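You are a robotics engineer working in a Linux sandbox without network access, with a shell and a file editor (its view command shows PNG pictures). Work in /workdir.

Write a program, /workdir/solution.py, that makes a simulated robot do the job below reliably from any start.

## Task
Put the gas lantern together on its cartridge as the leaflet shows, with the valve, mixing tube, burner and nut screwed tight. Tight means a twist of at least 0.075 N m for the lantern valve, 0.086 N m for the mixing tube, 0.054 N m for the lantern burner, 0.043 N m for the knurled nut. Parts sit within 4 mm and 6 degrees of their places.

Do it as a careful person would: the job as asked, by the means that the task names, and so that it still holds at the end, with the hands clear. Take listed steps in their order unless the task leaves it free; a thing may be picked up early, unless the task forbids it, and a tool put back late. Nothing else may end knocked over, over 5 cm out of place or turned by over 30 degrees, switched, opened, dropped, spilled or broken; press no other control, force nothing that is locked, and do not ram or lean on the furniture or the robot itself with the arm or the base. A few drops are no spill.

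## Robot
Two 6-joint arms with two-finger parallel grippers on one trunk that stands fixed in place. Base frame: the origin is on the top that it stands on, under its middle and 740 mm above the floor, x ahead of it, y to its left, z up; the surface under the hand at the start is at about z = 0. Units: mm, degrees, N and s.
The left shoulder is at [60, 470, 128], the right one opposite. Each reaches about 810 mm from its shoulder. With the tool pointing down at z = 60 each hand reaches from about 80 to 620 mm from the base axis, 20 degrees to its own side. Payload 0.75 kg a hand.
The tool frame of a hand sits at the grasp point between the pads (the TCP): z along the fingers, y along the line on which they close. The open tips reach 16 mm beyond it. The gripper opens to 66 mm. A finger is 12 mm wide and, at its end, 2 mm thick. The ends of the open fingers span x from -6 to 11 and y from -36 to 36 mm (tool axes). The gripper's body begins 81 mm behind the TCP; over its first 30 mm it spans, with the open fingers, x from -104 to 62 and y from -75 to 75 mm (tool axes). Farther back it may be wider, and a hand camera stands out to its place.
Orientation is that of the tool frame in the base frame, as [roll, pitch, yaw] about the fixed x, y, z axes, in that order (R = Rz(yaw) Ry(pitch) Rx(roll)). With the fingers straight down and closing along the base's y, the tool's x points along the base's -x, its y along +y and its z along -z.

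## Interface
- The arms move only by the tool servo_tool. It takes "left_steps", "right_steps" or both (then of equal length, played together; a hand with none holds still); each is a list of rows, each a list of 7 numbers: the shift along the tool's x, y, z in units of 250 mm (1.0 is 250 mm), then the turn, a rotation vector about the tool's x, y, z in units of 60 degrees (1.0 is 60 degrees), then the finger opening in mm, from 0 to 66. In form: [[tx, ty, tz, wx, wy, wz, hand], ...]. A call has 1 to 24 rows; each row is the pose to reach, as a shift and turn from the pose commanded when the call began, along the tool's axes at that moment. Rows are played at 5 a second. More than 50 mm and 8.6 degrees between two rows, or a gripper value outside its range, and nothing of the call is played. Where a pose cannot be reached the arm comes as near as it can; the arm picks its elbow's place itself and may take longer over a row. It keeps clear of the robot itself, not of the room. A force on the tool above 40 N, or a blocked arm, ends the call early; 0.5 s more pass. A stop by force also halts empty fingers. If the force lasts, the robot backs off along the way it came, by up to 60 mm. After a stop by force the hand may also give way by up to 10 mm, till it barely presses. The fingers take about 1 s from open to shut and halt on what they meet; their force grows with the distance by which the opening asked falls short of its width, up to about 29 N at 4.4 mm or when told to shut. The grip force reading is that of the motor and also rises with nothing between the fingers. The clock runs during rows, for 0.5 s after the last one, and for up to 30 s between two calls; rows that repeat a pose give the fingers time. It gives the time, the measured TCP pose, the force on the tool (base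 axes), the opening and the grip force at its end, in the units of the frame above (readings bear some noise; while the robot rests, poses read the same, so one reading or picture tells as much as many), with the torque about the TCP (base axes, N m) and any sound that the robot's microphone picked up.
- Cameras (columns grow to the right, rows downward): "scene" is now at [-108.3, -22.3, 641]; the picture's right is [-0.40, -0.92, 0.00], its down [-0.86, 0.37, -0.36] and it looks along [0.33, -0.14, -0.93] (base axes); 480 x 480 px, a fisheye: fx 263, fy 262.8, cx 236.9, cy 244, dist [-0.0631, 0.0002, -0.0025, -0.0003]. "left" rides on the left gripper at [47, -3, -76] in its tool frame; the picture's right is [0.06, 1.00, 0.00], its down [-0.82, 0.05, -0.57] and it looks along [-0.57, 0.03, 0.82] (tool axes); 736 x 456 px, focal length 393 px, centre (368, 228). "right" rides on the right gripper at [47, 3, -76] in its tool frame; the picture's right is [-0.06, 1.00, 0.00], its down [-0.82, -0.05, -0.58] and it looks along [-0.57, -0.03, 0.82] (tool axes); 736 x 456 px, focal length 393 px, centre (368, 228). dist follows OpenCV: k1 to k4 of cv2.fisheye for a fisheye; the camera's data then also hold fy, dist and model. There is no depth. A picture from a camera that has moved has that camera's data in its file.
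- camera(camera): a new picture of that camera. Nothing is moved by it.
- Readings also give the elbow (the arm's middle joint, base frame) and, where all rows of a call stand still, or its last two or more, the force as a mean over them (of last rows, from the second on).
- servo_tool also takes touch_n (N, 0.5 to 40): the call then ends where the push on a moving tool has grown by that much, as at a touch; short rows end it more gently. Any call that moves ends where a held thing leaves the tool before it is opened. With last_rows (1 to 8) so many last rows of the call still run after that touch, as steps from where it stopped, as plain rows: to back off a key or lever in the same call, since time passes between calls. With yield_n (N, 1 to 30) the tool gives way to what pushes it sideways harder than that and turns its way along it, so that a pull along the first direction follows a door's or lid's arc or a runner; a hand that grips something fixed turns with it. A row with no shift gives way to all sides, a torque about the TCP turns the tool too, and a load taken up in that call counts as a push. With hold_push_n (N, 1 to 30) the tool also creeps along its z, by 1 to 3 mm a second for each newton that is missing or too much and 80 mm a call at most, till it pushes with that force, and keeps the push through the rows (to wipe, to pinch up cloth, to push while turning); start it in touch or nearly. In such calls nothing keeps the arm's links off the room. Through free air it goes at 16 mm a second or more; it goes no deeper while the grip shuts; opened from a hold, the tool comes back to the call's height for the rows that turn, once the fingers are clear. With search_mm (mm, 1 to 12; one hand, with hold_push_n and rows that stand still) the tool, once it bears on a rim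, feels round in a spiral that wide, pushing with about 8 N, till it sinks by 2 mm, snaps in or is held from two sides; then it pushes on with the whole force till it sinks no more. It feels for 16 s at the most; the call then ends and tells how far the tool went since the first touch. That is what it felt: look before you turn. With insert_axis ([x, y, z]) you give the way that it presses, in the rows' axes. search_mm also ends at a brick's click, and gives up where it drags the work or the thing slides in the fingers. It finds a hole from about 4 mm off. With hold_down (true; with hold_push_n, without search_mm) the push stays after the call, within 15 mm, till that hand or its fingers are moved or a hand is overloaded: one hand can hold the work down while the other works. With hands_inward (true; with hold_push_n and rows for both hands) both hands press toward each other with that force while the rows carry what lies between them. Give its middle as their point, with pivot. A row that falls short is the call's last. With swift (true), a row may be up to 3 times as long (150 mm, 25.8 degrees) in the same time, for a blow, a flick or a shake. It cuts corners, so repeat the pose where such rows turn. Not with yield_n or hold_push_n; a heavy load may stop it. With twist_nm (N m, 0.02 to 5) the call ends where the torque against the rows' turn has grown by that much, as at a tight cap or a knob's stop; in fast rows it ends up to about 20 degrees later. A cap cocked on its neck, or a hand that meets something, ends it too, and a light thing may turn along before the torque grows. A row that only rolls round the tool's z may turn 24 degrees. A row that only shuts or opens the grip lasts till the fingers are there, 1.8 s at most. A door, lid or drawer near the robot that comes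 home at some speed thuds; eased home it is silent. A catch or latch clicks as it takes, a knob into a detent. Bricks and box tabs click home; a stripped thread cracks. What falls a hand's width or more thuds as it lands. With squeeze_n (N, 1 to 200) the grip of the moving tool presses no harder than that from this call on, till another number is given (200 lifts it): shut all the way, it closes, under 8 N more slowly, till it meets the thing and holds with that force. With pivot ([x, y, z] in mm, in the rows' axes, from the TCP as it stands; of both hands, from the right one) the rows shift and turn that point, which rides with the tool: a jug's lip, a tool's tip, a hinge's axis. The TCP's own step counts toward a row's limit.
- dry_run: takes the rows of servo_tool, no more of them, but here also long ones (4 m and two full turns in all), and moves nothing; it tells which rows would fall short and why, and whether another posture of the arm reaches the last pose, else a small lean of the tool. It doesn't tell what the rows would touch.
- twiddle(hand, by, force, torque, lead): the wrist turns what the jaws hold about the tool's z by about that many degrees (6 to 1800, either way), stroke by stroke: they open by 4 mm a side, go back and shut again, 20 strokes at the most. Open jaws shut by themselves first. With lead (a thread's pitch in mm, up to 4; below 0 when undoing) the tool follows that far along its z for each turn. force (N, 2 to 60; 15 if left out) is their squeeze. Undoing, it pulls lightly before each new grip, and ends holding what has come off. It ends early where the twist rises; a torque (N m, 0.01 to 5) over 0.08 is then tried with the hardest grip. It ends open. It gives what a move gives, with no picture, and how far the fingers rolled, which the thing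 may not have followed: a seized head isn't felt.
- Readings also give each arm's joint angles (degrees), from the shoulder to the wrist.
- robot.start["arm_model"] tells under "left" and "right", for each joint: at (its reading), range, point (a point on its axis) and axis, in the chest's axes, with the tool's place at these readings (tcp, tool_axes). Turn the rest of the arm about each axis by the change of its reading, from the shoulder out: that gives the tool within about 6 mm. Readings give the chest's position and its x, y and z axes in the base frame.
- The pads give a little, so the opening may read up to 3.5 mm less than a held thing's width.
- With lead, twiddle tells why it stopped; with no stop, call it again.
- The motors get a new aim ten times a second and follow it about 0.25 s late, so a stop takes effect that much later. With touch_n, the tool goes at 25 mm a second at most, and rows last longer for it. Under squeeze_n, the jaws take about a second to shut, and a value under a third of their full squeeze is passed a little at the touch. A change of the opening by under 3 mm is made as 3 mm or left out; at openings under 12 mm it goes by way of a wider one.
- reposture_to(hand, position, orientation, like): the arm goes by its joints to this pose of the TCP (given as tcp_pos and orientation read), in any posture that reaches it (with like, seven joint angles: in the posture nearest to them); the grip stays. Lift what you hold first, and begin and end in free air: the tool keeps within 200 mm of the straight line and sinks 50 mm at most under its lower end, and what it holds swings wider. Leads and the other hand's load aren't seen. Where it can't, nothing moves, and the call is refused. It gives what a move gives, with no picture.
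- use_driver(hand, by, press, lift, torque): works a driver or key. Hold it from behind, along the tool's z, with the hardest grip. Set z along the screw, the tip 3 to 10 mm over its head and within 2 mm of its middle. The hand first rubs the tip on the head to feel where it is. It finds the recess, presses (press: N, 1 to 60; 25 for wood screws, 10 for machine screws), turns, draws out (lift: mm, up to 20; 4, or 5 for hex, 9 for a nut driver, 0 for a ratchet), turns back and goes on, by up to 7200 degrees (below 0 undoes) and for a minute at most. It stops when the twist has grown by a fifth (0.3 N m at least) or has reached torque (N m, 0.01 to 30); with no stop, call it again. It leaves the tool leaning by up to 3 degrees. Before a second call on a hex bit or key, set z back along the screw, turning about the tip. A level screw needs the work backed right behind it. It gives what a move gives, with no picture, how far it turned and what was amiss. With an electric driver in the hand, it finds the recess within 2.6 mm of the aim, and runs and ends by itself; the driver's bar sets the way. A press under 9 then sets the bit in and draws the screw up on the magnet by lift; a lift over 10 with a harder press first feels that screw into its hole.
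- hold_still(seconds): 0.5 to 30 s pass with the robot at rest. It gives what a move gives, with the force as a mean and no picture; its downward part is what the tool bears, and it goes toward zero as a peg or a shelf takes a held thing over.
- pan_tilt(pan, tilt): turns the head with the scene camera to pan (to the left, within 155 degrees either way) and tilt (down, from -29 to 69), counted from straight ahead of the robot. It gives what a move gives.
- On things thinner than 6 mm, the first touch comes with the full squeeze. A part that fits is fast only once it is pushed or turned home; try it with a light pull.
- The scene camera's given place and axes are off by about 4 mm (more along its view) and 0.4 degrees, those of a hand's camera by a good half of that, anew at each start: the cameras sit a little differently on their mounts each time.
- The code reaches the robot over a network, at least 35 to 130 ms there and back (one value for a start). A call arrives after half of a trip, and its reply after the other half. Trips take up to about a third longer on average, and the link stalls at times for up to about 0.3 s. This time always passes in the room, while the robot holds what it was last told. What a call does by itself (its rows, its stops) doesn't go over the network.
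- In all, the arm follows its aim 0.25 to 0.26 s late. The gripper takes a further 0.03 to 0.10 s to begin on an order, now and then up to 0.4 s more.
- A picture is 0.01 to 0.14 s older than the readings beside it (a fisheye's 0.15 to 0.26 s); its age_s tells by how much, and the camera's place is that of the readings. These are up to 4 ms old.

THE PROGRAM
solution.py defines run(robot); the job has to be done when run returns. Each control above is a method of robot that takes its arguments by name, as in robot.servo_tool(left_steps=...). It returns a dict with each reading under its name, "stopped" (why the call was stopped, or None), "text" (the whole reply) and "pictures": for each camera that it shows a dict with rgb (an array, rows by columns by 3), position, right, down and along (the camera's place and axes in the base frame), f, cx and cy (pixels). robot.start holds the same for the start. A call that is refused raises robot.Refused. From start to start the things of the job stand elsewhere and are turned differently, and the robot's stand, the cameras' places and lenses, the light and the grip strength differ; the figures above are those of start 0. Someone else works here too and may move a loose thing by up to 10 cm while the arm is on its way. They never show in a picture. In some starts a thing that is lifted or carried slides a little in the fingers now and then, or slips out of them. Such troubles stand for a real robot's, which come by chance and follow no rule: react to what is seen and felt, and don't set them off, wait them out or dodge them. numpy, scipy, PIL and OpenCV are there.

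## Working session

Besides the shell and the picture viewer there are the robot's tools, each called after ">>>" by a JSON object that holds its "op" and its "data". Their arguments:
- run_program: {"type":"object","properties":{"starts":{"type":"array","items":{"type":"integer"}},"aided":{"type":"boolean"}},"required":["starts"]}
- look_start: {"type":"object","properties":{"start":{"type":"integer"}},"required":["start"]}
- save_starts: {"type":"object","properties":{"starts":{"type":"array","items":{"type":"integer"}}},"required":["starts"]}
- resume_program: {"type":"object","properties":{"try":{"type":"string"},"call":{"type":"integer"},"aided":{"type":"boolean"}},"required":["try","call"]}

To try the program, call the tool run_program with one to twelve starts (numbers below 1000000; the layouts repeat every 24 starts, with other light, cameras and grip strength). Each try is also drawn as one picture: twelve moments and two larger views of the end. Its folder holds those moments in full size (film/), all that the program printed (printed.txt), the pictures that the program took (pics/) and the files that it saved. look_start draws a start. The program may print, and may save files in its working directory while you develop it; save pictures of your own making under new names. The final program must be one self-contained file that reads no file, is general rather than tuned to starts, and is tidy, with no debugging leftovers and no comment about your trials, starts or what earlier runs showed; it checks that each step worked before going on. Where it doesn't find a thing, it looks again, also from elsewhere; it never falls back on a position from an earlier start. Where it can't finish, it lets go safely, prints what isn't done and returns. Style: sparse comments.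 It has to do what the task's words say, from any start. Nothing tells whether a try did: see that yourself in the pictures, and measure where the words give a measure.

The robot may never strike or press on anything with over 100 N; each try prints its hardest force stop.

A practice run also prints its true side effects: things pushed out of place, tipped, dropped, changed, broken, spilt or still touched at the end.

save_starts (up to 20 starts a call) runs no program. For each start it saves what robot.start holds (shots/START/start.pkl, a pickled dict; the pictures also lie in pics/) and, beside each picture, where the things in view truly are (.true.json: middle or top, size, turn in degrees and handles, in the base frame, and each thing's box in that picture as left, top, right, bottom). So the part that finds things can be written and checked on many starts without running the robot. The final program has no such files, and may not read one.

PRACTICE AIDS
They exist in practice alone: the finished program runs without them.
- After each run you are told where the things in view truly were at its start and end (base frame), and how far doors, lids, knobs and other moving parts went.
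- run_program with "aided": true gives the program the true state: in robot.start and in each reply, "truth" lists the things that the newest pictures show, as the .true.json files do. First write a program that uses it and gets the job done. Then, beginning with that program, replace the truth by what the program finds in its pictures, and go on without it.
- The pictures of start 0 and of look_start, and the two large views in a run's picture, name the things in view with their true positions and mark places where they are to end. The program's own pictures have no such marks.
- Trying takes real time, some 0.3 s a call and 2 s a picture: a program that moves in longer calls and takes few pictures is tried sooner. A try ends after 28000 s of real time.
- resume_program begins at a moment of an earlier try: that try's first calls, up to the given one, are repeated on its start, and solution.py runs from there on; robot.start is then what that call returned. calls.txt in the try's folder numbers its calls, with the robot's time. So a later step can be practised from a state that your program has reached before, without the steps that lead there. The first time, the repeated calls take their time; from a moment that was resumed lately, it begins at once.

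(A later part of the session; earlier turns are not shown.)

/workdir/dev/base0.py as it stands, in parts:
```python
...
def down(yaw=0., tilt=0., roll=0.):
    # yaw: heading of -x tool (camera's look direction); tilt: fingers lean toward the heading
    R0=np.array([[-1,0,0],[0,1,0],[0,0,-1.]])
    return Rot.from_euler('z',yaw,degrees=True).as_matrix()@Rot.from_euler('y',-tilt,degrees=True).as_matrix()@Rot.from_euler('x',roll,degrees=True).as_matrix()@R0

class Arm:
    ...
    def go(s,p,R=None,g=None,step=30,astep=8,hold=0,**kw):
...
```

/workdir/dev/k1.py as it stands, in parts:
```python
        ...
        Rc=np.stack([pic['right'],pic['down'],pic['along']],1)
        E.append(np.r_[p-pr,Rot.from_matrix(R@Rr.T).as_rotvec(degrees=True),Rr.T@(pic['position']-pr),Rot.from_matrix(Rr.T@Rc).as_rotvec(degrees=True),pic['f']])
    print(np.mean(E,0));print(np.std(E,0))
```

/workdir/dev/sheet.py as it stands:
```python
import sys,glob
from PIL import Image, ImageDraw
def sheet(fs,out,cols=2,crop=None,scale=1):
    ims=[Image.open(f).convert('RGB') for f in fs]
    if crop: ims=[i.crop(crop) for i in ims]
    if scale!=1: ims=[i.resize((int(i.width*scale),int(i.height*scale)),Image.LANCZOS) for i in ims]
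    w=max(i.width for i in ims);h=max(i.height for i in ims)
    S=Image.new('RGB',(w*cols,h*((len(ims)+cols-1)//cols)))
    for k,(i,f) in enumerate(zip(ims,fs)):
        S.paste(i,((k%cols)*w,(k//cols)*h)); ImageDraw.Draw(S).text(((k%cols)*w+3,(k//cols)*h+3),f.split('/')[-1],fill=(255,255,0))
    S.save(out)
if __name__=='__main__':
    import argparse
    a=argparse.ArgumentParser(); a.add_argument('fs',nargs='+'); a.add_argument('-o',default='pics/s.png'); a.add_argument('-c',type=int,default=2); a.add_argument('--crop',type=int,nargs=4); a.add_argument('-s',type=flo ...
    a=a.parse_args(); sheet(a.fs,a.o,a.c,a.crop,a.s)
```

```bash
cd /workdir; cat > dev/vis0.py <<'EOF'
import numpy as np, cv2
from scipy.spatial.transform import Rotation as Rot

def rotv(v): return cv2.Rodrigues(np.asarray(v,float))[0]

class Shape:
    """Body of revolution: closed anticlockwise (r, z) outlines; marks are extra circles (r, z, nr, nz)."""
    def __init__(s, outlines, marks=(), soft=25., clear=()):
        V=[];S=[];O=[]
        for k,o in enumerate(list(outlines)+list(clear)):
            o=np.array(o,float); d=np.roll(o,-1,0)-o
            n=np.c_[d[:,1],-d[:,0]]/np.linalg.norm(d,axis=1)[:,None]
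            for i in range(len(o)):
                if o[i,0]>0:
                    sharp=n[i]@n[i-1]<np.cos(np.radians(soft))
                    V.append([*o[i],*n[i-1],*n[i],sharp])
                if o[i,0]>0 or o[i,0]+d[i,0]>0:
                    S.append([*o[i],*d[i],*n[i]]); O.append(k<len(outlines))
        for r,z,nr,nz in marks: V.append([r,z,nr,nz,nr,nz,1])
        s.V=np.array(V); s.S=np.array(S); s.solid=s.S[np.array(O,bool)]
    def hidden(s,P,c):
        if not len(s.solid): return np.zeros(len(P),bool)
        D=c-P; r1,z1,dr,dz=(s.solid[:,i][None] for i in range(4))
        dz=np.where(np.abs(dz)<1e-3,1e-3,dz); k=dr/dz
        a0=r1+k*(P[:,2:]-z1); a1=k*D[:,2:]
        A=(D[:,:2]**2).sum(1)[:,None]-a1**2; B=(P[:,:2]*D[:,:2]).sum(1)[:,None]-a0*a1; C=(P[:,:2]**2).sum(1)[:,None]-a0**2
        disc=B*B-A*C; root=np.sqrt(np.maximum(disc,0)); hit=np.zeros(len(P),bool)
        for sg in (1,-1):
            t=(-B+sg*root)/np.where(np.abs(A)<1e-9,1e-9,A); u=(P[:,2:]+t*D[:,2:]-z1)/dz
            hit|=((disc>0)&(t>0)&(t<1)&(u>=0)&(u<=1)).any(1)
        return hit
    def spec(s,c,step):
        """visible edge samples as (kind, index, parameter)"""
        out=[]
        for i,v in enumerate(s.V):
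            n=max(10,int(2*np.pi*v[0]/step)); th=(np.arange(n)+.37*i)*2*np.pi/n
            e=c[0]*np.cos(th)+c[1]*np.sin(th)-v[0]
            f0=e*v[2]+(c[2]-v[1])*v[3]>0; f1=e*v[4]+(c[2]-v[1])*v[5]>0
            ok=(f0|f1) if v[6] else f0!=f1
            out+=[(0,i,t) for t in th[ok]]
        rho=np.hypot(c[0],c[1])
        for i,g in enumerate(s.S):
            if abs(g[4])<1e-3: continue
            if abs((g[0]-g[5]*(c[2]-g[1])/g[4])/rho)>=1 or g[4]<0: continue
            n=int(np.hypot(g[2],g[3])/step+.5)
            for sg in (1,-1): out+=[(sg,i,(k+.5)/n) for k in range(n)]
        sp=np.array(out); P,T,N=s.points(sp,c)
        return sp[~s.hidden(P+.15*N,c)]
    def points(s,sp,c):
        k=sp[:,0]; i=sp[:,1].astype(int); u=sp[:,2]; ring=k==0
        v=s.V[np.where(ring,i,0)]; g=s.S[np.where(ring,0,i)]
        rho=np.hypot(c[0],c[1]); nr=np.where(np.abs(g[:,4])<1e-3,1,g[:,4])
        th=np.where(ring,u,np.arctan2(c[1],c[0])+k*np.arccos(np.clip((g[:,0]-g[:,5]*(c[2]-g[:,1])/nr)/rho,-1,1)))
        r=np.where(ring,v[:,0],g[:,0]+u*g[:,2]); z=np.where(ring,v[:,1],g[:,1]+u*g[:,3])
        co,si=np.cos(th),np.sin(th)
        P=np.c_[r*co,r*si,z]
        T=np.where(ring[:,None],np.c_[-si,co,0*z],np.c_[g[:,2]*co,g[:,2]*si,g[:,3]])
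        n=np.where(ring[:,None],v[:,2:4]+v[:,4:6],g[:,4:6]); n=n/np.maximum(np.linalg.norm(n,axis=1),1e-6)[:,None]
        return P,T/np.linalg.norm(T,axis=1)[:,None],np.c_[n[:,0]*co,n[:,0]*si,n[:,1]]

class View:
    def __init__(s,pic):
        s.rgb=pic['rgb']; s.f=pic['f']; s.c=np.array([pic['cx'],pic['cy']],float)
        s.p=np.array(pic['position'],float); R=np.stack([pic['right'],pic['down'],pic['along']],1)
        s.R=Rot.from_matrix(R).as_matrix()
        s.img=cv2.GaussianBlur(np.sqrt(s.rgb.astype(np.float32)+8)*20,(0,0),0.7)
        s.h,s.w=s.rgb.shape[:2]
    def proj(s,X): return X[...,:2]/X[...,2:]*s.f+s.c-0.5
    def edge(s,X,T):
        u=s.proj(X); t=T[:,:2]*X[:,2:]-X[:,:2]*T[:,2:]; t/=np.maximum(np.linalg.norm(t,axis=1),1e-9)[:,None]
        return u,np.c_[t[:,1],-t[:,0]]
    def profile(s,u,n,reach,st=.5):
        d=np.arange(-reach-st,reach+1.5*st,st); t=np.c_[-n[:,1],n[:,0]]; acc=0
        for k in (-1.5,0,1.5):
            g=(u[:,None]+d[None,:,None]*n[:,None]+k*t[:,None]).astype(np.float32)
            acc=acc+cv2.remap(s.img,g[...,0],g[...,1],cv2.INTER_LINEAR,borderMode=cv2.BORDER_REPLICATE)
        G=np.linalg.norm(acc[:,2:]-acc[:,:-2],axis=2)/(3*2*st*1.73)
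        return d[1:-1],G
    def inside(s,u,m=3): return (u[:,0]>m)&(u[:,1]>m)&(u[:,0]<s.w-1-m)&(u[:,1]<s.h-1-m)
    def match(s,u,n,reach,floor=1.2):
        d,G=s.profile(u,n,reach)
        pk=np.zeros_like(G); mid=G[:,1:-1]
        pk[:,1:-1]=np.where((mid>=G[:,:-2])&(mid>G[:,2:]),mid,0)
        j=np.argmax(pk/(pk+4)*np.exp(-.5*(d/(.6*reach))**2),1).clip(1,len(d)-2); i=np.arange(len(u))
        a,b,c=G[i,j-1],G[i,j],G[i,j+1]
        off=d[j]+.5*np.clip(.5*(a-c)/np.minimum(a-2*b+c,-1e-6),-.5,.5)
        return off,pk[i,j]

def overlay(v,items,path=None,crop=None,scale=3):
    im=cv2.resize(np.clip(v.rgb.astype(float)*1.4,0,255).astype(np.uint8),None,fx=scale,fy=scale,interpolation=cv2.INTER_CUBIC)
    U=[]
    for sh,R,t in items:
        c=-R.T@t; sp=sh.spec(c,np.linalg.norm(t)/v.f*3); P,T,_=sh.points(sp,c); u=v.proj(P@R.T+t); U.append(u)
        for x in (u+.5)*scale-.5: cv2.circle(im,(int(x[0]*8),int(x[1]*8)),8,(255,0,255),-1,cv2.LINE_AA,3)
    if crop:
        U=np.vstack(U); lo=np.maximum(U.min(0)-12,0); hi=np.minimum(U.max(0)+12,[v.w,v.h]); lo=(lo*scale).astype(int); hi=(hi*scale).astype(int)
        im=im[lo[1]:hi[1],lo[0]:hi[0]]
    if path: cv2.imwrite(path,im[...,::-1])
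    return im
def montage(ims,path,H=450,W=1800):
    rows=[[]];x=0
    for im in ims:
        if im.size==0: continue
        k=H/im.shape[0]; im=cv2.resize(im,None,fx=k,fy=k,interpolation=cv2.INTER_AREA)[:H,:W]
        if x+im.shape[1]>W: rows.append([]);x=0
        rows[-1].append(im); x+=im.shape[1]
    out=np.zeros((H*len(rows),W,3),np.uint8)
    for r,row in enumerate(rows):
        x=0
        for im in row: out[r*H:r*H+im.shape[0],x:x+im.shape[1]]=im; x+=im.shape[1]
    out=out[:,:max(sum(i.shape[1] for i in row) for row in rows)]
    cv2.imwrite(path,out[...,::-1])
def loadpic(base):
    import json
    p=json.load(open(base+'.json')); p['rgb']=cv2.imread(base+'.png')[...,::-1].copy(); return p
EOF
cat > dev/e5.py <<'EOF'
LOG=[]
def snap(robot,a,tag):
    r=robot.camera(camera=a.side); p=r['pictures'][a.side]
    LOG.append(dict(tag=tag,side=a.side,pic=p,read={k:v for k,v in a.r.items() if k not in('pictures','truth','text')},cp=a.cp.copy(),cR=a.cR.copy()))
def run(robot):
    A={'left':Arm(robot,'left'),'right':Arm(robot,'right')}
    T={t['name']:t for t in robot.start['truth']}
    A['left'].go([300,300,260]); A['right'].go([250,-300,260])
    for side,names in (('left',['globe seat','lantern valve','jet holder','mesh mantle','lantern burner','mixing tube','gas cartridge']),('right',['lantern hood','knurled nut','heat shield','wire guard','glass globe'])):
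        a=A[side]; sh=np.array([60,470 if side=='left' else -470])
        for n in names:
            t=T[n]; c=np.array(t['centre']); top=t['foot_top_z'][1]
            if n=='jet holder': top=25
            d=c[:2]-sh; hd=np.degrees(np.arctan2(d[1],d[0])); u=d/np.linalg.norm(d)
            a.go([a.cp[0],a.cp[1],200],down(hd)); a.go([c[0],c[1],200],down(hd))
            big=max(t['size'])
            for tilt,up,back in ((0,40,15),(0,30,25+big*0.4),(15,12 if top>40 else 30,30+big*0.5),(15,-10 if top>60 else 15,60+big*0.6)):
                if np.linalg.norm(d)-back<(150 if tilt==0 else 200): tilt=0
                if np.linalg.norm(d)-back<130: continue
                p=np.r_[c[:2]-u*back,max(top+up,50 if tilt else 0)]
                if tilt: p[2]=max(p[2],75)
                a.go(p,down(hd,tilt),hold=1)
                snap(robot,a,n)
        a.go([a.cp[0],a.cp[1],220],down(hd)); a.go([300,300 if side=='left' else -300,260],down(0))
    for side in A:
        a=A[side]; a.go([330,0,130] if side=='left' else [60,-200,150],down(-90 if side=='left' else 90)) if False else None
        a.go([380,120,200] if side=='left' else [120,-220,200],down(0))
        for g in (66,50,35,20,10,0):
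            a.go(a.cp,g=g,hold=6); snap(robot,a,'finger%d'%g)
        a.go([300,300 if side=='left' else -300,260],g=66)
    pickle.dump(dict(log=LOG,truth=T,model=robot.start['arm_model']),open('log.pkl','wb'))
EOF
cat dev/base0.py dev/e5.py > solution.py
```

```text
(no output)
```

>>> {"op": "run_program", "data": {"starts": [0], "aided": true}}

```text
start 0: the program ran to its end; ended at 160 s after 148 calls; force stops 1, the hardest at 42 N; side effects: none; picture: runs/008_start0/film.png
truly, at the start (base frame, mm): globe seat middle [1.0, 225.0, 8.0], turned -90.0 degrees; mesh mantle middle [272.0, 276.0, 15.0], turned -87.0 degrees; wire guard middle [267.0, -214.0, 36.0], turned -82.0 degrees; glass globe middle [265.0, -318.0, 50.0], turned -88.0 degrees; heat shield middle [125.0, -134.0, 7.0], turned -90.0 degrees; lantern hood middle [150.0, -314.0, 13.0], turned -77.0 degrees; lantern valve middle [93.0, 201.0, 22.0], turned -87.0 degrees; mixing tube middle [265.0, 188.0, 28.0], turned -87.0 degrees; lantern burner middle [356.0, 257.0, 47.0], turned -89.0 degrees; knurled nut middle [13.0, -180.0, 10.0], turned -110.0 degrees; gas cartridge middle [178.0, 0.0, 48.0], turned -90.0 degrees; lantern leaflet middle [433.0, -369.0, 133.0], turned -89.0 degrees; jet holder middle [169.0, 204.0, 6.0], turned -77.0 degrees
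truly, at the end (base frame, mm): globe seat middle [1.0, 225.0, 8.0], turned -90.0 degrees; mesh mantle middle [272.0, 276.0, 15.0], turned -87.0 degrees; wire guard middle [267.0, -214.0, 36.0], turned -82.0 degrees; glass globe middle [257.0, -337.0, 50.0], turned -86.0 degrees; heat shield middle [125.0, -134.0, 7.0], turned -90.0 degrees; lantern hood middle [150.0, -314.0, 13.0], turned -77.0 degrees; lantern valve middle [93.0, 201.0, 22.0], turned -87.0 degrees; mixing tube middle [265.0, 188.0, 28.0], turned -87.0 degrees; lantern burner middle [356.0, 257.0, 47.0], turned -89.0 degrees; knurled nut middle [13.0, -180.0, 10.0], turned -110.0 degrees; lantern leaflet middle [433.0, -369.0, 133.0], turned -89.0 degrees; jet holder middle [169.0, 204.0, 6.0], turned -77.0 degrees; gas cartridge middle [178.0, 0.0, 48.0], turned -90.0 degrees
STOP time_s: 111.2
left_tcp_pos: [299.9, 301.5, 260.8]
left_orientation: [-179.3, -0.1, 180.0]
left_ft_force: [1.4, -0.7, 1.0]
left_wrist_torque: [0.12, 0.13, -0.03]
left_gripper_width: 66.0
left_gripper_force: 0.1
left_joint angles: [34.7, -12.5, 0.0, 97.4, 0.6, 94.8, 34.7]
left_elbow: [54.0, 473.9, 434.1]
right_tcp_pos: [219.7, -272.5, 101.7]
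right_orientation: [-178.2, 21.1, -124.8]
right_ft_force: [-2.0, -2.4, -2.4]
right_wrist_torque: [0.07, -0.08, -0.01]
right_gripper_width: 66.0
right_gripper_force: 0.0
right_joint angles: [51.5, -27.7, 0.0, 144.1, -0.7, 42.5, -2.9]
right_elbow: [6.0, -537.9, 420.9]
right joints allow a turn about the tool's z of: [170.0, -170.0]
chest position: [-0.0, 0.1, 128.1]
chest axes: [[1.0, 0.0, 0.0], [0.0, 1.0, 0.0], [0.0, 0.0, 1.0]]
head pan, tilt: [-23.3, 68.8]
stops so far: 1, the hardest at 42 N
stopped in row 3 (right hand): the force on the tool passed its limit at 42 N (the readings are from after the stop); the commanded pose is now the measured one
```

```bash
cd /workdir; python3 - <<'EOF'
import pickle,sys,numpy as np,cv2
sys.path.insert(0,'dev')
from vis0 import *
D=pickle.load(open('runs/008_start0/log.pkl','rb'))
print([(i,l['tag']) for i,l in enumerate(D['log'])])
ims=[]
for i,l in enumerate(D['log']):
    if l['tag'].startswith('finger'): continue
    im=np.clip(l['pic']['rgb'][:340,190:546]*1.3,0,255).astype(np.uint8).copy(); cv2.putText(im,str(i),(5,20),0,.6,(255,255,0),1); ims.append(im)
montage(ims[:24],'pics/a.png',H=280,W=1800); montage(ims[24:],'pics/b.png',H=280,W=1800)
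EOF
```

```text
[(0, 'globe seat'), (1, 'globe seat'), (2, 'globe seat'), (3, 'globe seat'), (4, 'lantern valve'), (5, 'lantern valve'), (6, 'lantern valve'), (7, 'lantern valve'), (8, 'jet holder'), (9, 'jet holder'), (10, 'jet holder'), (11, 'jet holder'), (12, 'mesh mantle'), (13, 'mesh mantle'), (14, 'mesh mantle'), (15, 'mesh mantle'), (16, 'lantern burner'), (17, 'lantern burner'), (18, 'lantern burner'), (19, 'lantern burner'), (20, 'mixing tube'), (21, 'mixing tube'), (22, 'mixing tube'), (23, 'mixing tube'), (24, 'gas cartridge'), (25, 'gas cartridge'), (26, 'gas cartridge'), (27, 'gas cartridge'), (28, 'lantern hood'), (29, 'knurled nut'), (30, 'knurled nut'), (31, 'knurled nut'), (32, 'knurled nut'), (33, 'heat shield'), (34, 'heat shield'), (35, 'heat shield'), (36, 'heat shield'), (37, 'wire guard'), (38, 'wire guard'), (39, 'wire guard'), (40, 'wire guard'), (41, 'glass globe'), (42, 'glass globe'), (43, 'glass globe'), (44, 'glass globe'), (45, 'finger66'), (46, 'finger50'), (47, 'finger35'), (48, 'finger20'), (49, 'finger10'), (50, 'finger0'), (51, 'finger66'), (52, 'finger50'), (53, 'finger35'), (54, 'finger20'), (55, 'finger10'), (56, 'finger0')]
```

View /workdir/pics/a.png

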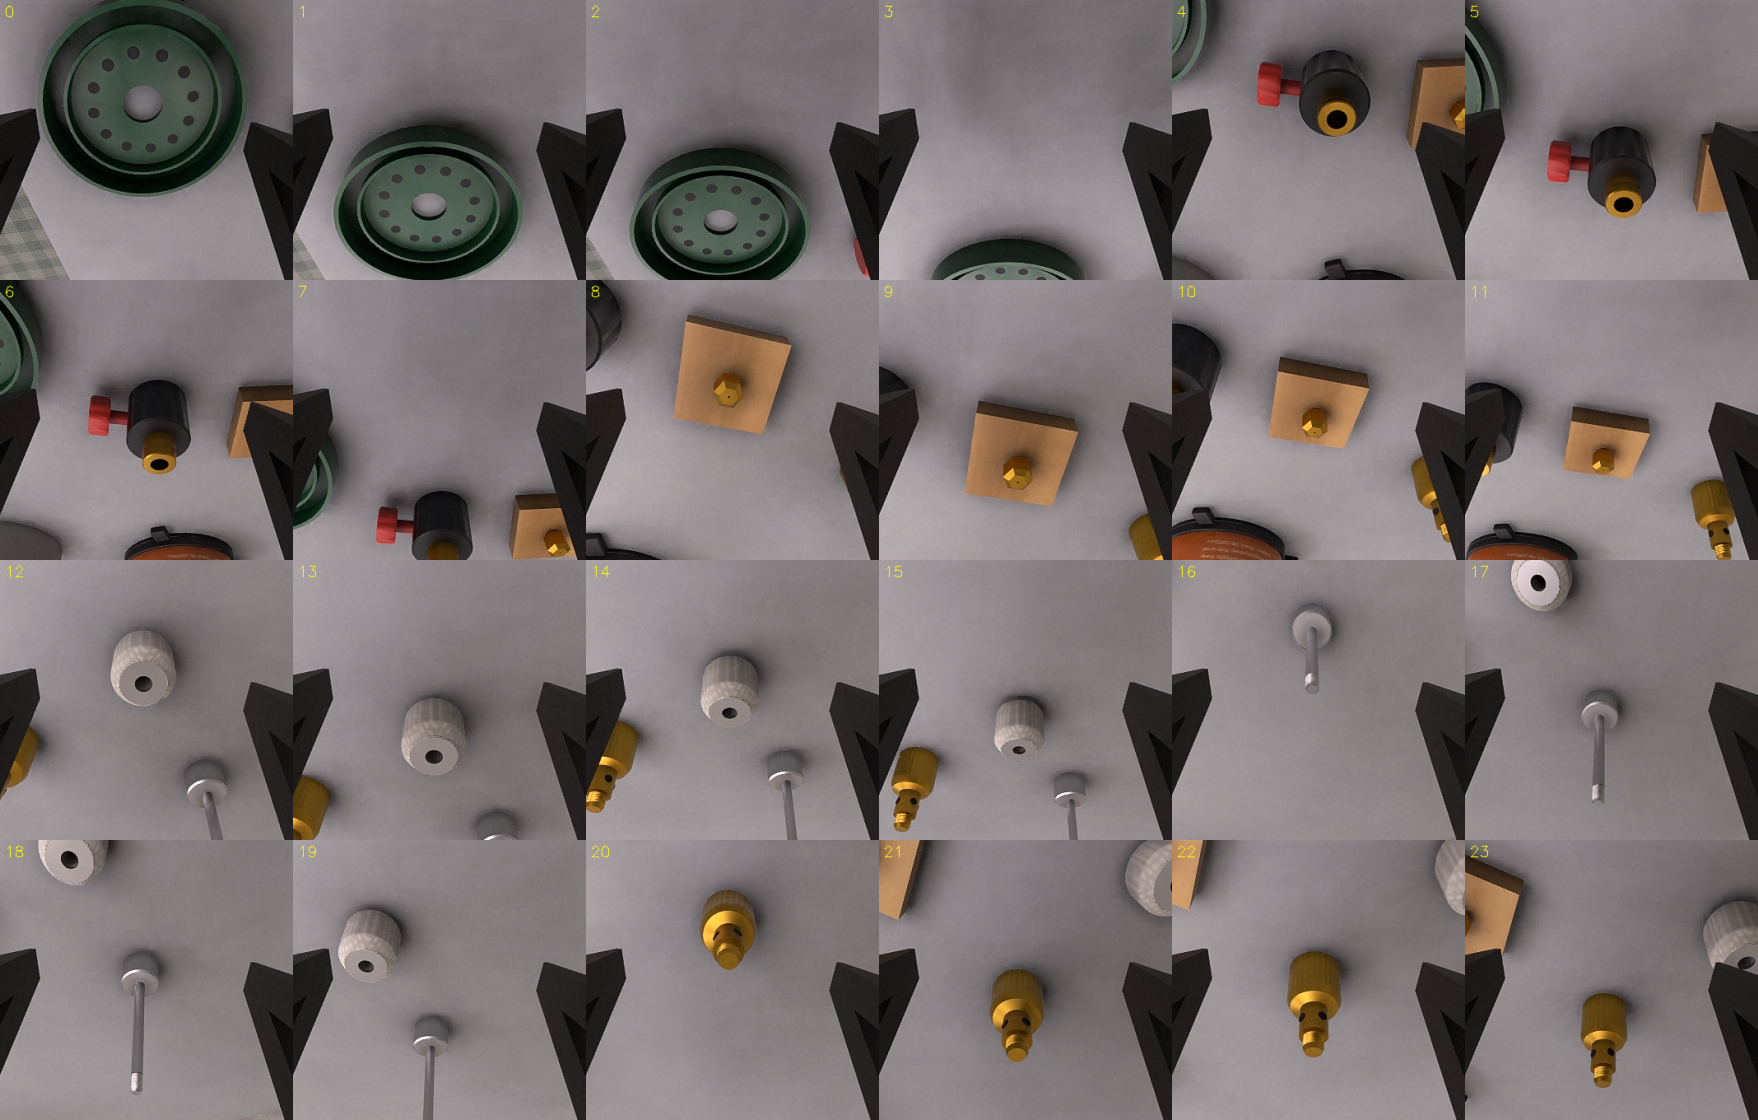

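View /workdir/pics/b.png

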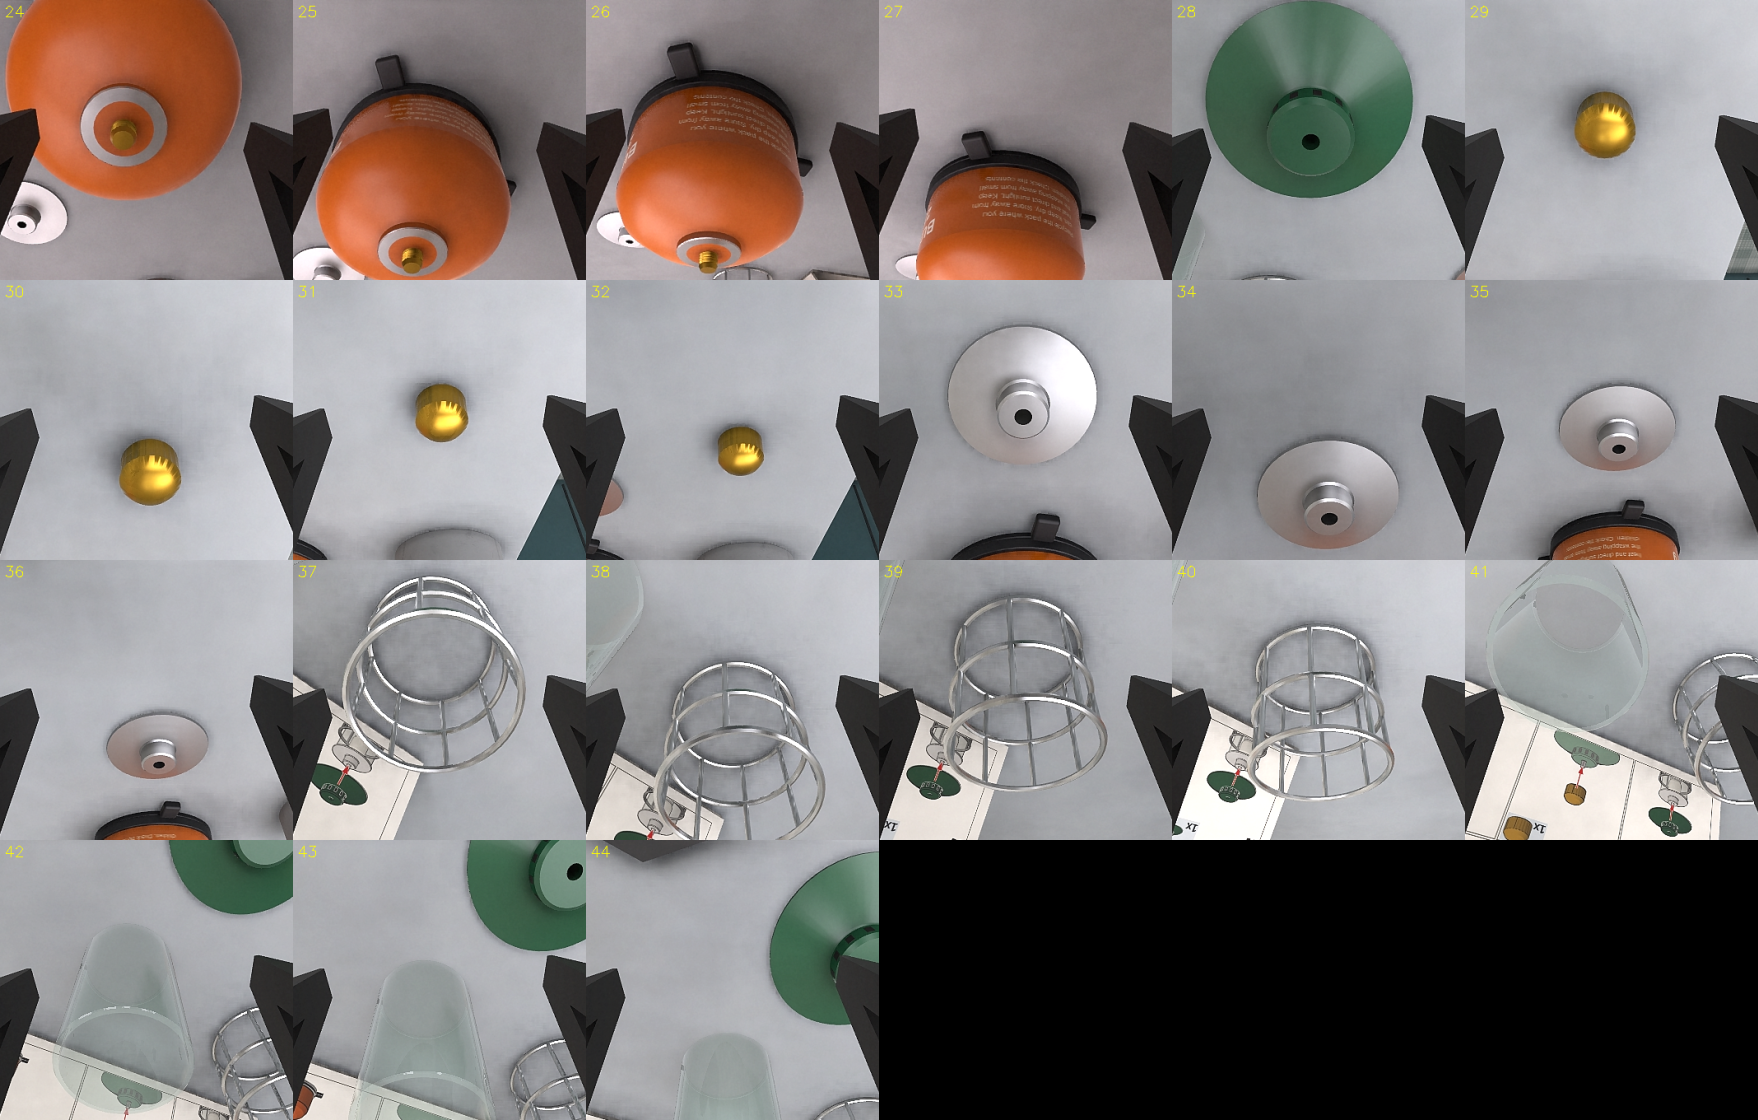

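```bash
cd /workdir; cat > dev/geo.py <<'EOF'
import pickle,sys,json,numpy as np,cv2,glob
sys.path.insert(0,'dev')
from vis0 import *
from scipy.optimize import least_squares
np.set_printoptions(suppress=True,precision=2,linewidth=200)
G={
'globe seat':(dict(ri=39.5,fl=2.5,a=33,b=31.5,h=8,hole=8.7),lambda g:Shape([[(g['hole'],0),(42,0),(42,15),(g['ri'],15),(g['ri'],g['fl']),(g['a'],g['fl']),(g['a'],g['h']),(g['b'],g['h']),(g['b'],g['fl']),(g['hole'],g['fl'])]])),
'lantern valve':(dict(h=31,n=8,hole=4.4,ch=.7),lambda g:Shape([[(0,0),(16,0),(16,g['h']),(g['n'],g['h']),(g['n'],44-g['ch']),(g['n']-g['ch'],44),(g['hole'],44),(g['hole'],34),(0,34)]])),
'mesh mantle':(dict(b=10,z1=5,z2=24,t=10,hole=3.6),lambda g:Shape([[(g['hole'],0),(g['b'],0),(14,g['z1']),(14,g['z2']),(g['t'],30),(g['hole'],30)]],soft=40)),
'lantern burner':(dict(h=19,r=3,t=2.2,z=92.5),lambda g:Shape([[(0,0),(12,0),(12,g['h']),(g['r'],g['h']),(g['r'],g['z']),(g['t'],94),(0,94)]])),
'mixing tube':(dict(h=26,h2=30,n=7,h3=45,s=5,t=4,z=53.5),lambda g:Shape([[(0,0),(14,0),(14,g['h']),(g['n'],g['h2']),(g['n'],g['h3']),(g['s'],g['h3']),(g['s'],g['z']),(g['t'],55),(0,55)]])),
'gas cartridge':(dict(R=55,fr=58,fh=10,z1=58,r2=50,z2=68,r3=38,z3=77,z4=83,ro=17,ri=11.5,zr=86,s=5.5,t=4.3,z=93.5),lambda g:Shape([[(0,0),(g['fr'],0),(g['fr'],g['fh']),(g['R'],g['fh']),(g['R'],g['z1']),(g['r2'],g['z2']),(g['r3'],g['z3']),(g['ro'],g['z4']),(g['ro'],g['zr']),(g['s'],g['zr']),(g['s'],g['z']),(g['t'],95),(0,95)]],marks=[(g['ri'],g['zr'],0,1)],soft=40)),
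'lantern hood':(dict(e=1.5,r=18,z=14,z2=23,t=15.5,hole=3.6),lambda g:Shape([[(g['hole'],0),(47,0),(47,g['e']),(g['r'],g['z']),(g['r'],g['z2']),(g['t'],25),(g['hole'],25)]])),
'knurled nut':(dict(h=15,t=9),lambda g:Shape([[(0,0),(13,0),(13,g['h']),(g['t'],20),(0,20)]],soft=60)),
'heat shield':(dict(e=1.2,r=11,z=3,z2=13,t=10,hole=3.6),lambda g:Shape([[(g['hole'],0),(33,0),(33,g['e']),(g['r'],g['z']),(g['r'],g['z2']),(g['t'],14),(g['hole'],14)]])),
'wire guard':(dict(ri=35,w=3,m=36),lambda g:Shape([[(g['ri'],z),(38,z),(38,z+g['w']),(g['ri'],z+g['w'])] for z in (0,g['m']-g['w']/2,72-g['w'])],soft=100)),
'glass globe':(dict(ri=27.5),lambda g:Shape([],clear=[[(g['ri'],0),(30,0),(30,100),(g['ri'],100)]])),
}
def fmask(v,u):
    m=(v.rgb.max(2)<45).astype(np.uint8); n,lab,st,_=cv2.connectedComponentsWithStats(m)
    k=np.zeros_like(m)
    for i in range(1,n):
        if st[i,4]>8000 and (st[i,0]==0 or st[i,0]+st[i,2]==v.w): k[lab==i]=1
    k=cv2.dilate(k,np.ones((9,9))); ui=np.clip(u.round().astype(int),0,[v.w-1,v.h-1])
    return k[ui[:,1],ui[:,0]]==0
def coarse(v,sh,R,t,rng=45):
    gx=cv2.Sobel(cv2.GaussianBlur(v.img,(0,0),1),-1,1,0)/8; gy=cv2.Sobel(cv2.GaussianBlur(v.img,(0,0),1),-1,0,1)/8
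    E=[]
    for a in np.arange(8)*np.pi/8:
        e=np.linalg.norm(gx*np.cos(a)+gy*np.sin(a),axis=2); o=np.linalg.norm(-gx*np.sin(a)+gy*np.cos(a),axis=2); e=np.maximum(e-o*.7,0); E.append(np.pad(e/(e+4),200))
    best=(-1,)
    for k in np.arange(.88,1.13,.02):
        tt=t*k; c=-R.T@tt; sp=sh.spec(c,np.linalg.norm(t)/v.f*4); P,T,_=sh.points(sp,c); u,n=v.edge(P@R.T+tt,T@R.T); ok=v.inside(u,-100)
        b=(np.round(np.arctan2(n[:,1],n[:,0])/np.pi*8)%8).astype(int); S=0
        for (x,y),bb in zip(u[ok].round().astype(int)+200,b[ok]): S=S+E[bb][y-rng:y+rng+1,x-rng:x+rng+1]
        S=S/ok.sum(); j=np.unravel_index(np.argmax(S),S.shape)
        if S[j]>best[0]: best=(S[j],tt,np.array(j[::-1])-rng)
    s,tt,d=best; mid=tt+R[:,2]*sh.V[:,1].mean(); m2=mid+np.r_[d,0]*mid[2]/v.f
    Q=Rot.align_vectors([m2],[mid])[0].as_matrix()
    return Q@R,Q@tt
def corr(v,sh,R,t,reach):
    c=-R.T@t; sp=sh.spec(c,np.linalg.norm(t)/v.f*3); P,T,_=sh.points(sp,c); u,n=v.edge(P@R.T+t,T@R.T)
    off,g=v.match(u,n,reach); ok=v.inside(u)&(g>1.2)&fmask(v,u)
    return sp[ok],(u+off[:,None]*n)[ok],n[ok],(g/(g+4))[ok]
def resid(v,sh,R,t,C):
    sp,m,n,w=C; P,_,_=sh.points(sp,-R.T@t); return ((v.proj(P@R.T+t)-m)*n).sum(1)*np.sqrt(w)
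def upd(R,t,x): return R@rotv(np.r_[x[:2]*.01,0]),t+x[2:5]
def fit(name,views,g0,mk,free=True):
    keys=list(g0); g=dict(g0); poses=[]
    for v,R,t in views: poses.append(coarse(v,mk(g),R,t))
    P0=list(poses)
    for it,reach in enumerate((8,6,5,4,4,3,3,2.5,2.5)):
        sh=mk(g); Cs=[corr(v,sh,R,t,reach) for (v,_,_),(R,t) in zip(views,poses)]; nk=len(keys) if it>=2 and free else 0
        def f(x):
            gg=dict(g); gg.update({k:g[k]+x[i] for i,k in enumerate(keys[:nk])}); sh=mk(gg); out=[np.array([gg[k]-g0[k] for k in keys])*.3]
            for i,((v,_,_),(R,t),C) in enumerate(zip(views,poses,Cs)):
                R2,t2=upd(R,t,x[nk+5*i:nk+5*i+5]); out+=[resid(v,sh,R2,t2,C),np.cross(R2[:,2],P0[i][0][:,2])*25]
            return np.concatenate(out)
        r=least_squares(f,np.zeros(nk+5*len(views)),loss='cauchy',f_scale=reach/5,max_nfev=6,diff_step=None)
        g.update({k:g[k]+r.x[i] for i,k in enumerate(keys[:nk])}); poses=[upd(R,t,r.x[nk+5*i:nk+5*i+5]) for i,(R,t) in enumerate(poses)]
    print(name,{k:round(float(x),2) for k,x in g.items()},'rms',np.median(np.abs(r.fun)).round(2))
    return g,poses
def allviews():
    D=pickle.load(open('runs/008_start0/log.pkl','rb')); V={}
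    def add(name,pic,c):
        v=View(pic); V.setdefault(name,[]).append((v,v.R.T,v.R.T@(np.r_[c[:2],0]-v.p)))
    for i,l in enumerate(D['log']):
        if l['tag'] in G and i not in (3,7,44,19): add(l['tag'],l['pic'],D['truth'][l['tag']]['centre'])
    T=pickle.load(open('runs/007_start21/log.pkl','rb'))['truth']
    for name,fs in {'globe seat':['007_left','010_left'],'lantern valve':['017_left','019_left'],'mesh mantle':['035_left','038_left'],'lantern burner':['045_left','047_left'],'mixing tube':['054_left','056_left'],'gas cartridge':['061_left','063_left','066_left','092_right','028_left'],'lantern hood':['073_right','075_right'],'knurled nut':['083_right'],'heat shield':['090_right'],'wire guard':['099_right','102_right'],'glass globe':['109_right']}.items():
        for f in fs: add(name,loadpic('runs/006_start21/pics/'+f),T[name]['centre'])
    for f in ('019_left','028_left'): add('lantern hood',loadpic('runs/006_start21/pics/'+f),T['lantern hood']['centre']) if 0 else None
    return V
if __name__=='__main__':
    V=allviews()
    for name in G:
        if len(sys.argv)>1 and name.split()[-1] not in sys.argv[1:]: continue
        g,poses=fit(name,V[name],*G[name])
        montage([overlay(v,[(G[name][1](g),R,t)],crop=True,scale=4) for (v,_,_),(R,t) in zip(V[name],poses)],'pics/g_%s.png'%name.split()[-1],H=420,W=1700)
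EOF
time python3 dev/geo.py; python3 dev/sheet.py pics/g_valve.png pics/g_tube.png pics/g_burner.png -c 1 -o pics/a.png
```

```text
globe seat {'ri': 39.94, 'fl': 2.79, 'a': 33.07, 'b': 31.53, 'h': 8.99, 'hole': 8.58} rms 0.16
lantern valve {'h': 29.72, 'n': 7.88, 'hole': 4.31, 'ch': -0.03} rms 0.27
mesh mantle {'b': 9.1, 'z1': 5.19, 'z2': 23.65, 't': 9.93, 'hole': 3.56} rms 0.14
lantern burner {'h': 18.19, 'r': 3.02, 't': 2.86, 'z': 93.67} rms 0.23
mixing tube {'h': 22.87, 'h2': 29.71, 'n': 6.98, 'h3': 45.99, 's': 4.79, 't': 3.94, 'z': 53.0} rms 0.17
gas cartridge {'R': 54.52, 'fr': 57.45, 'fh': 11.35, 'z1': 56.02, 'r2': 49.53, 'z2': 67.11, 'r3': 35.98, 'z3': 76.7, 'z4': 81.94, 'ro': 17.31, 'ri': 11.91, 'zr': 85.64, 's': 4.6, 't': 3.94, 'z': 93.41} rms 0.28
lantern hood {'e': 1.5, 'r': 17.97, 'z': 13.01, 'z2': 22.96, 't': 15.93, 'hole': 3.53} rms 0.09
knurled nut {'h': 13.29, 't': 7.79} rms 0.17
heat shield {'e': 2.32, 'r': 11.19, 'z': 3.9, 'z2': 13.03, 't': 10.11, 'hole': 3.62} rms 0.09
wire guard {'ri': 35.36, 'w': 1.59, 'm': 37.75} rms 0.46
glass globe {'ri': 27.58} rms 0.28
real	0m42.257s
user	1m4.972s
sys	0m1.206s
```

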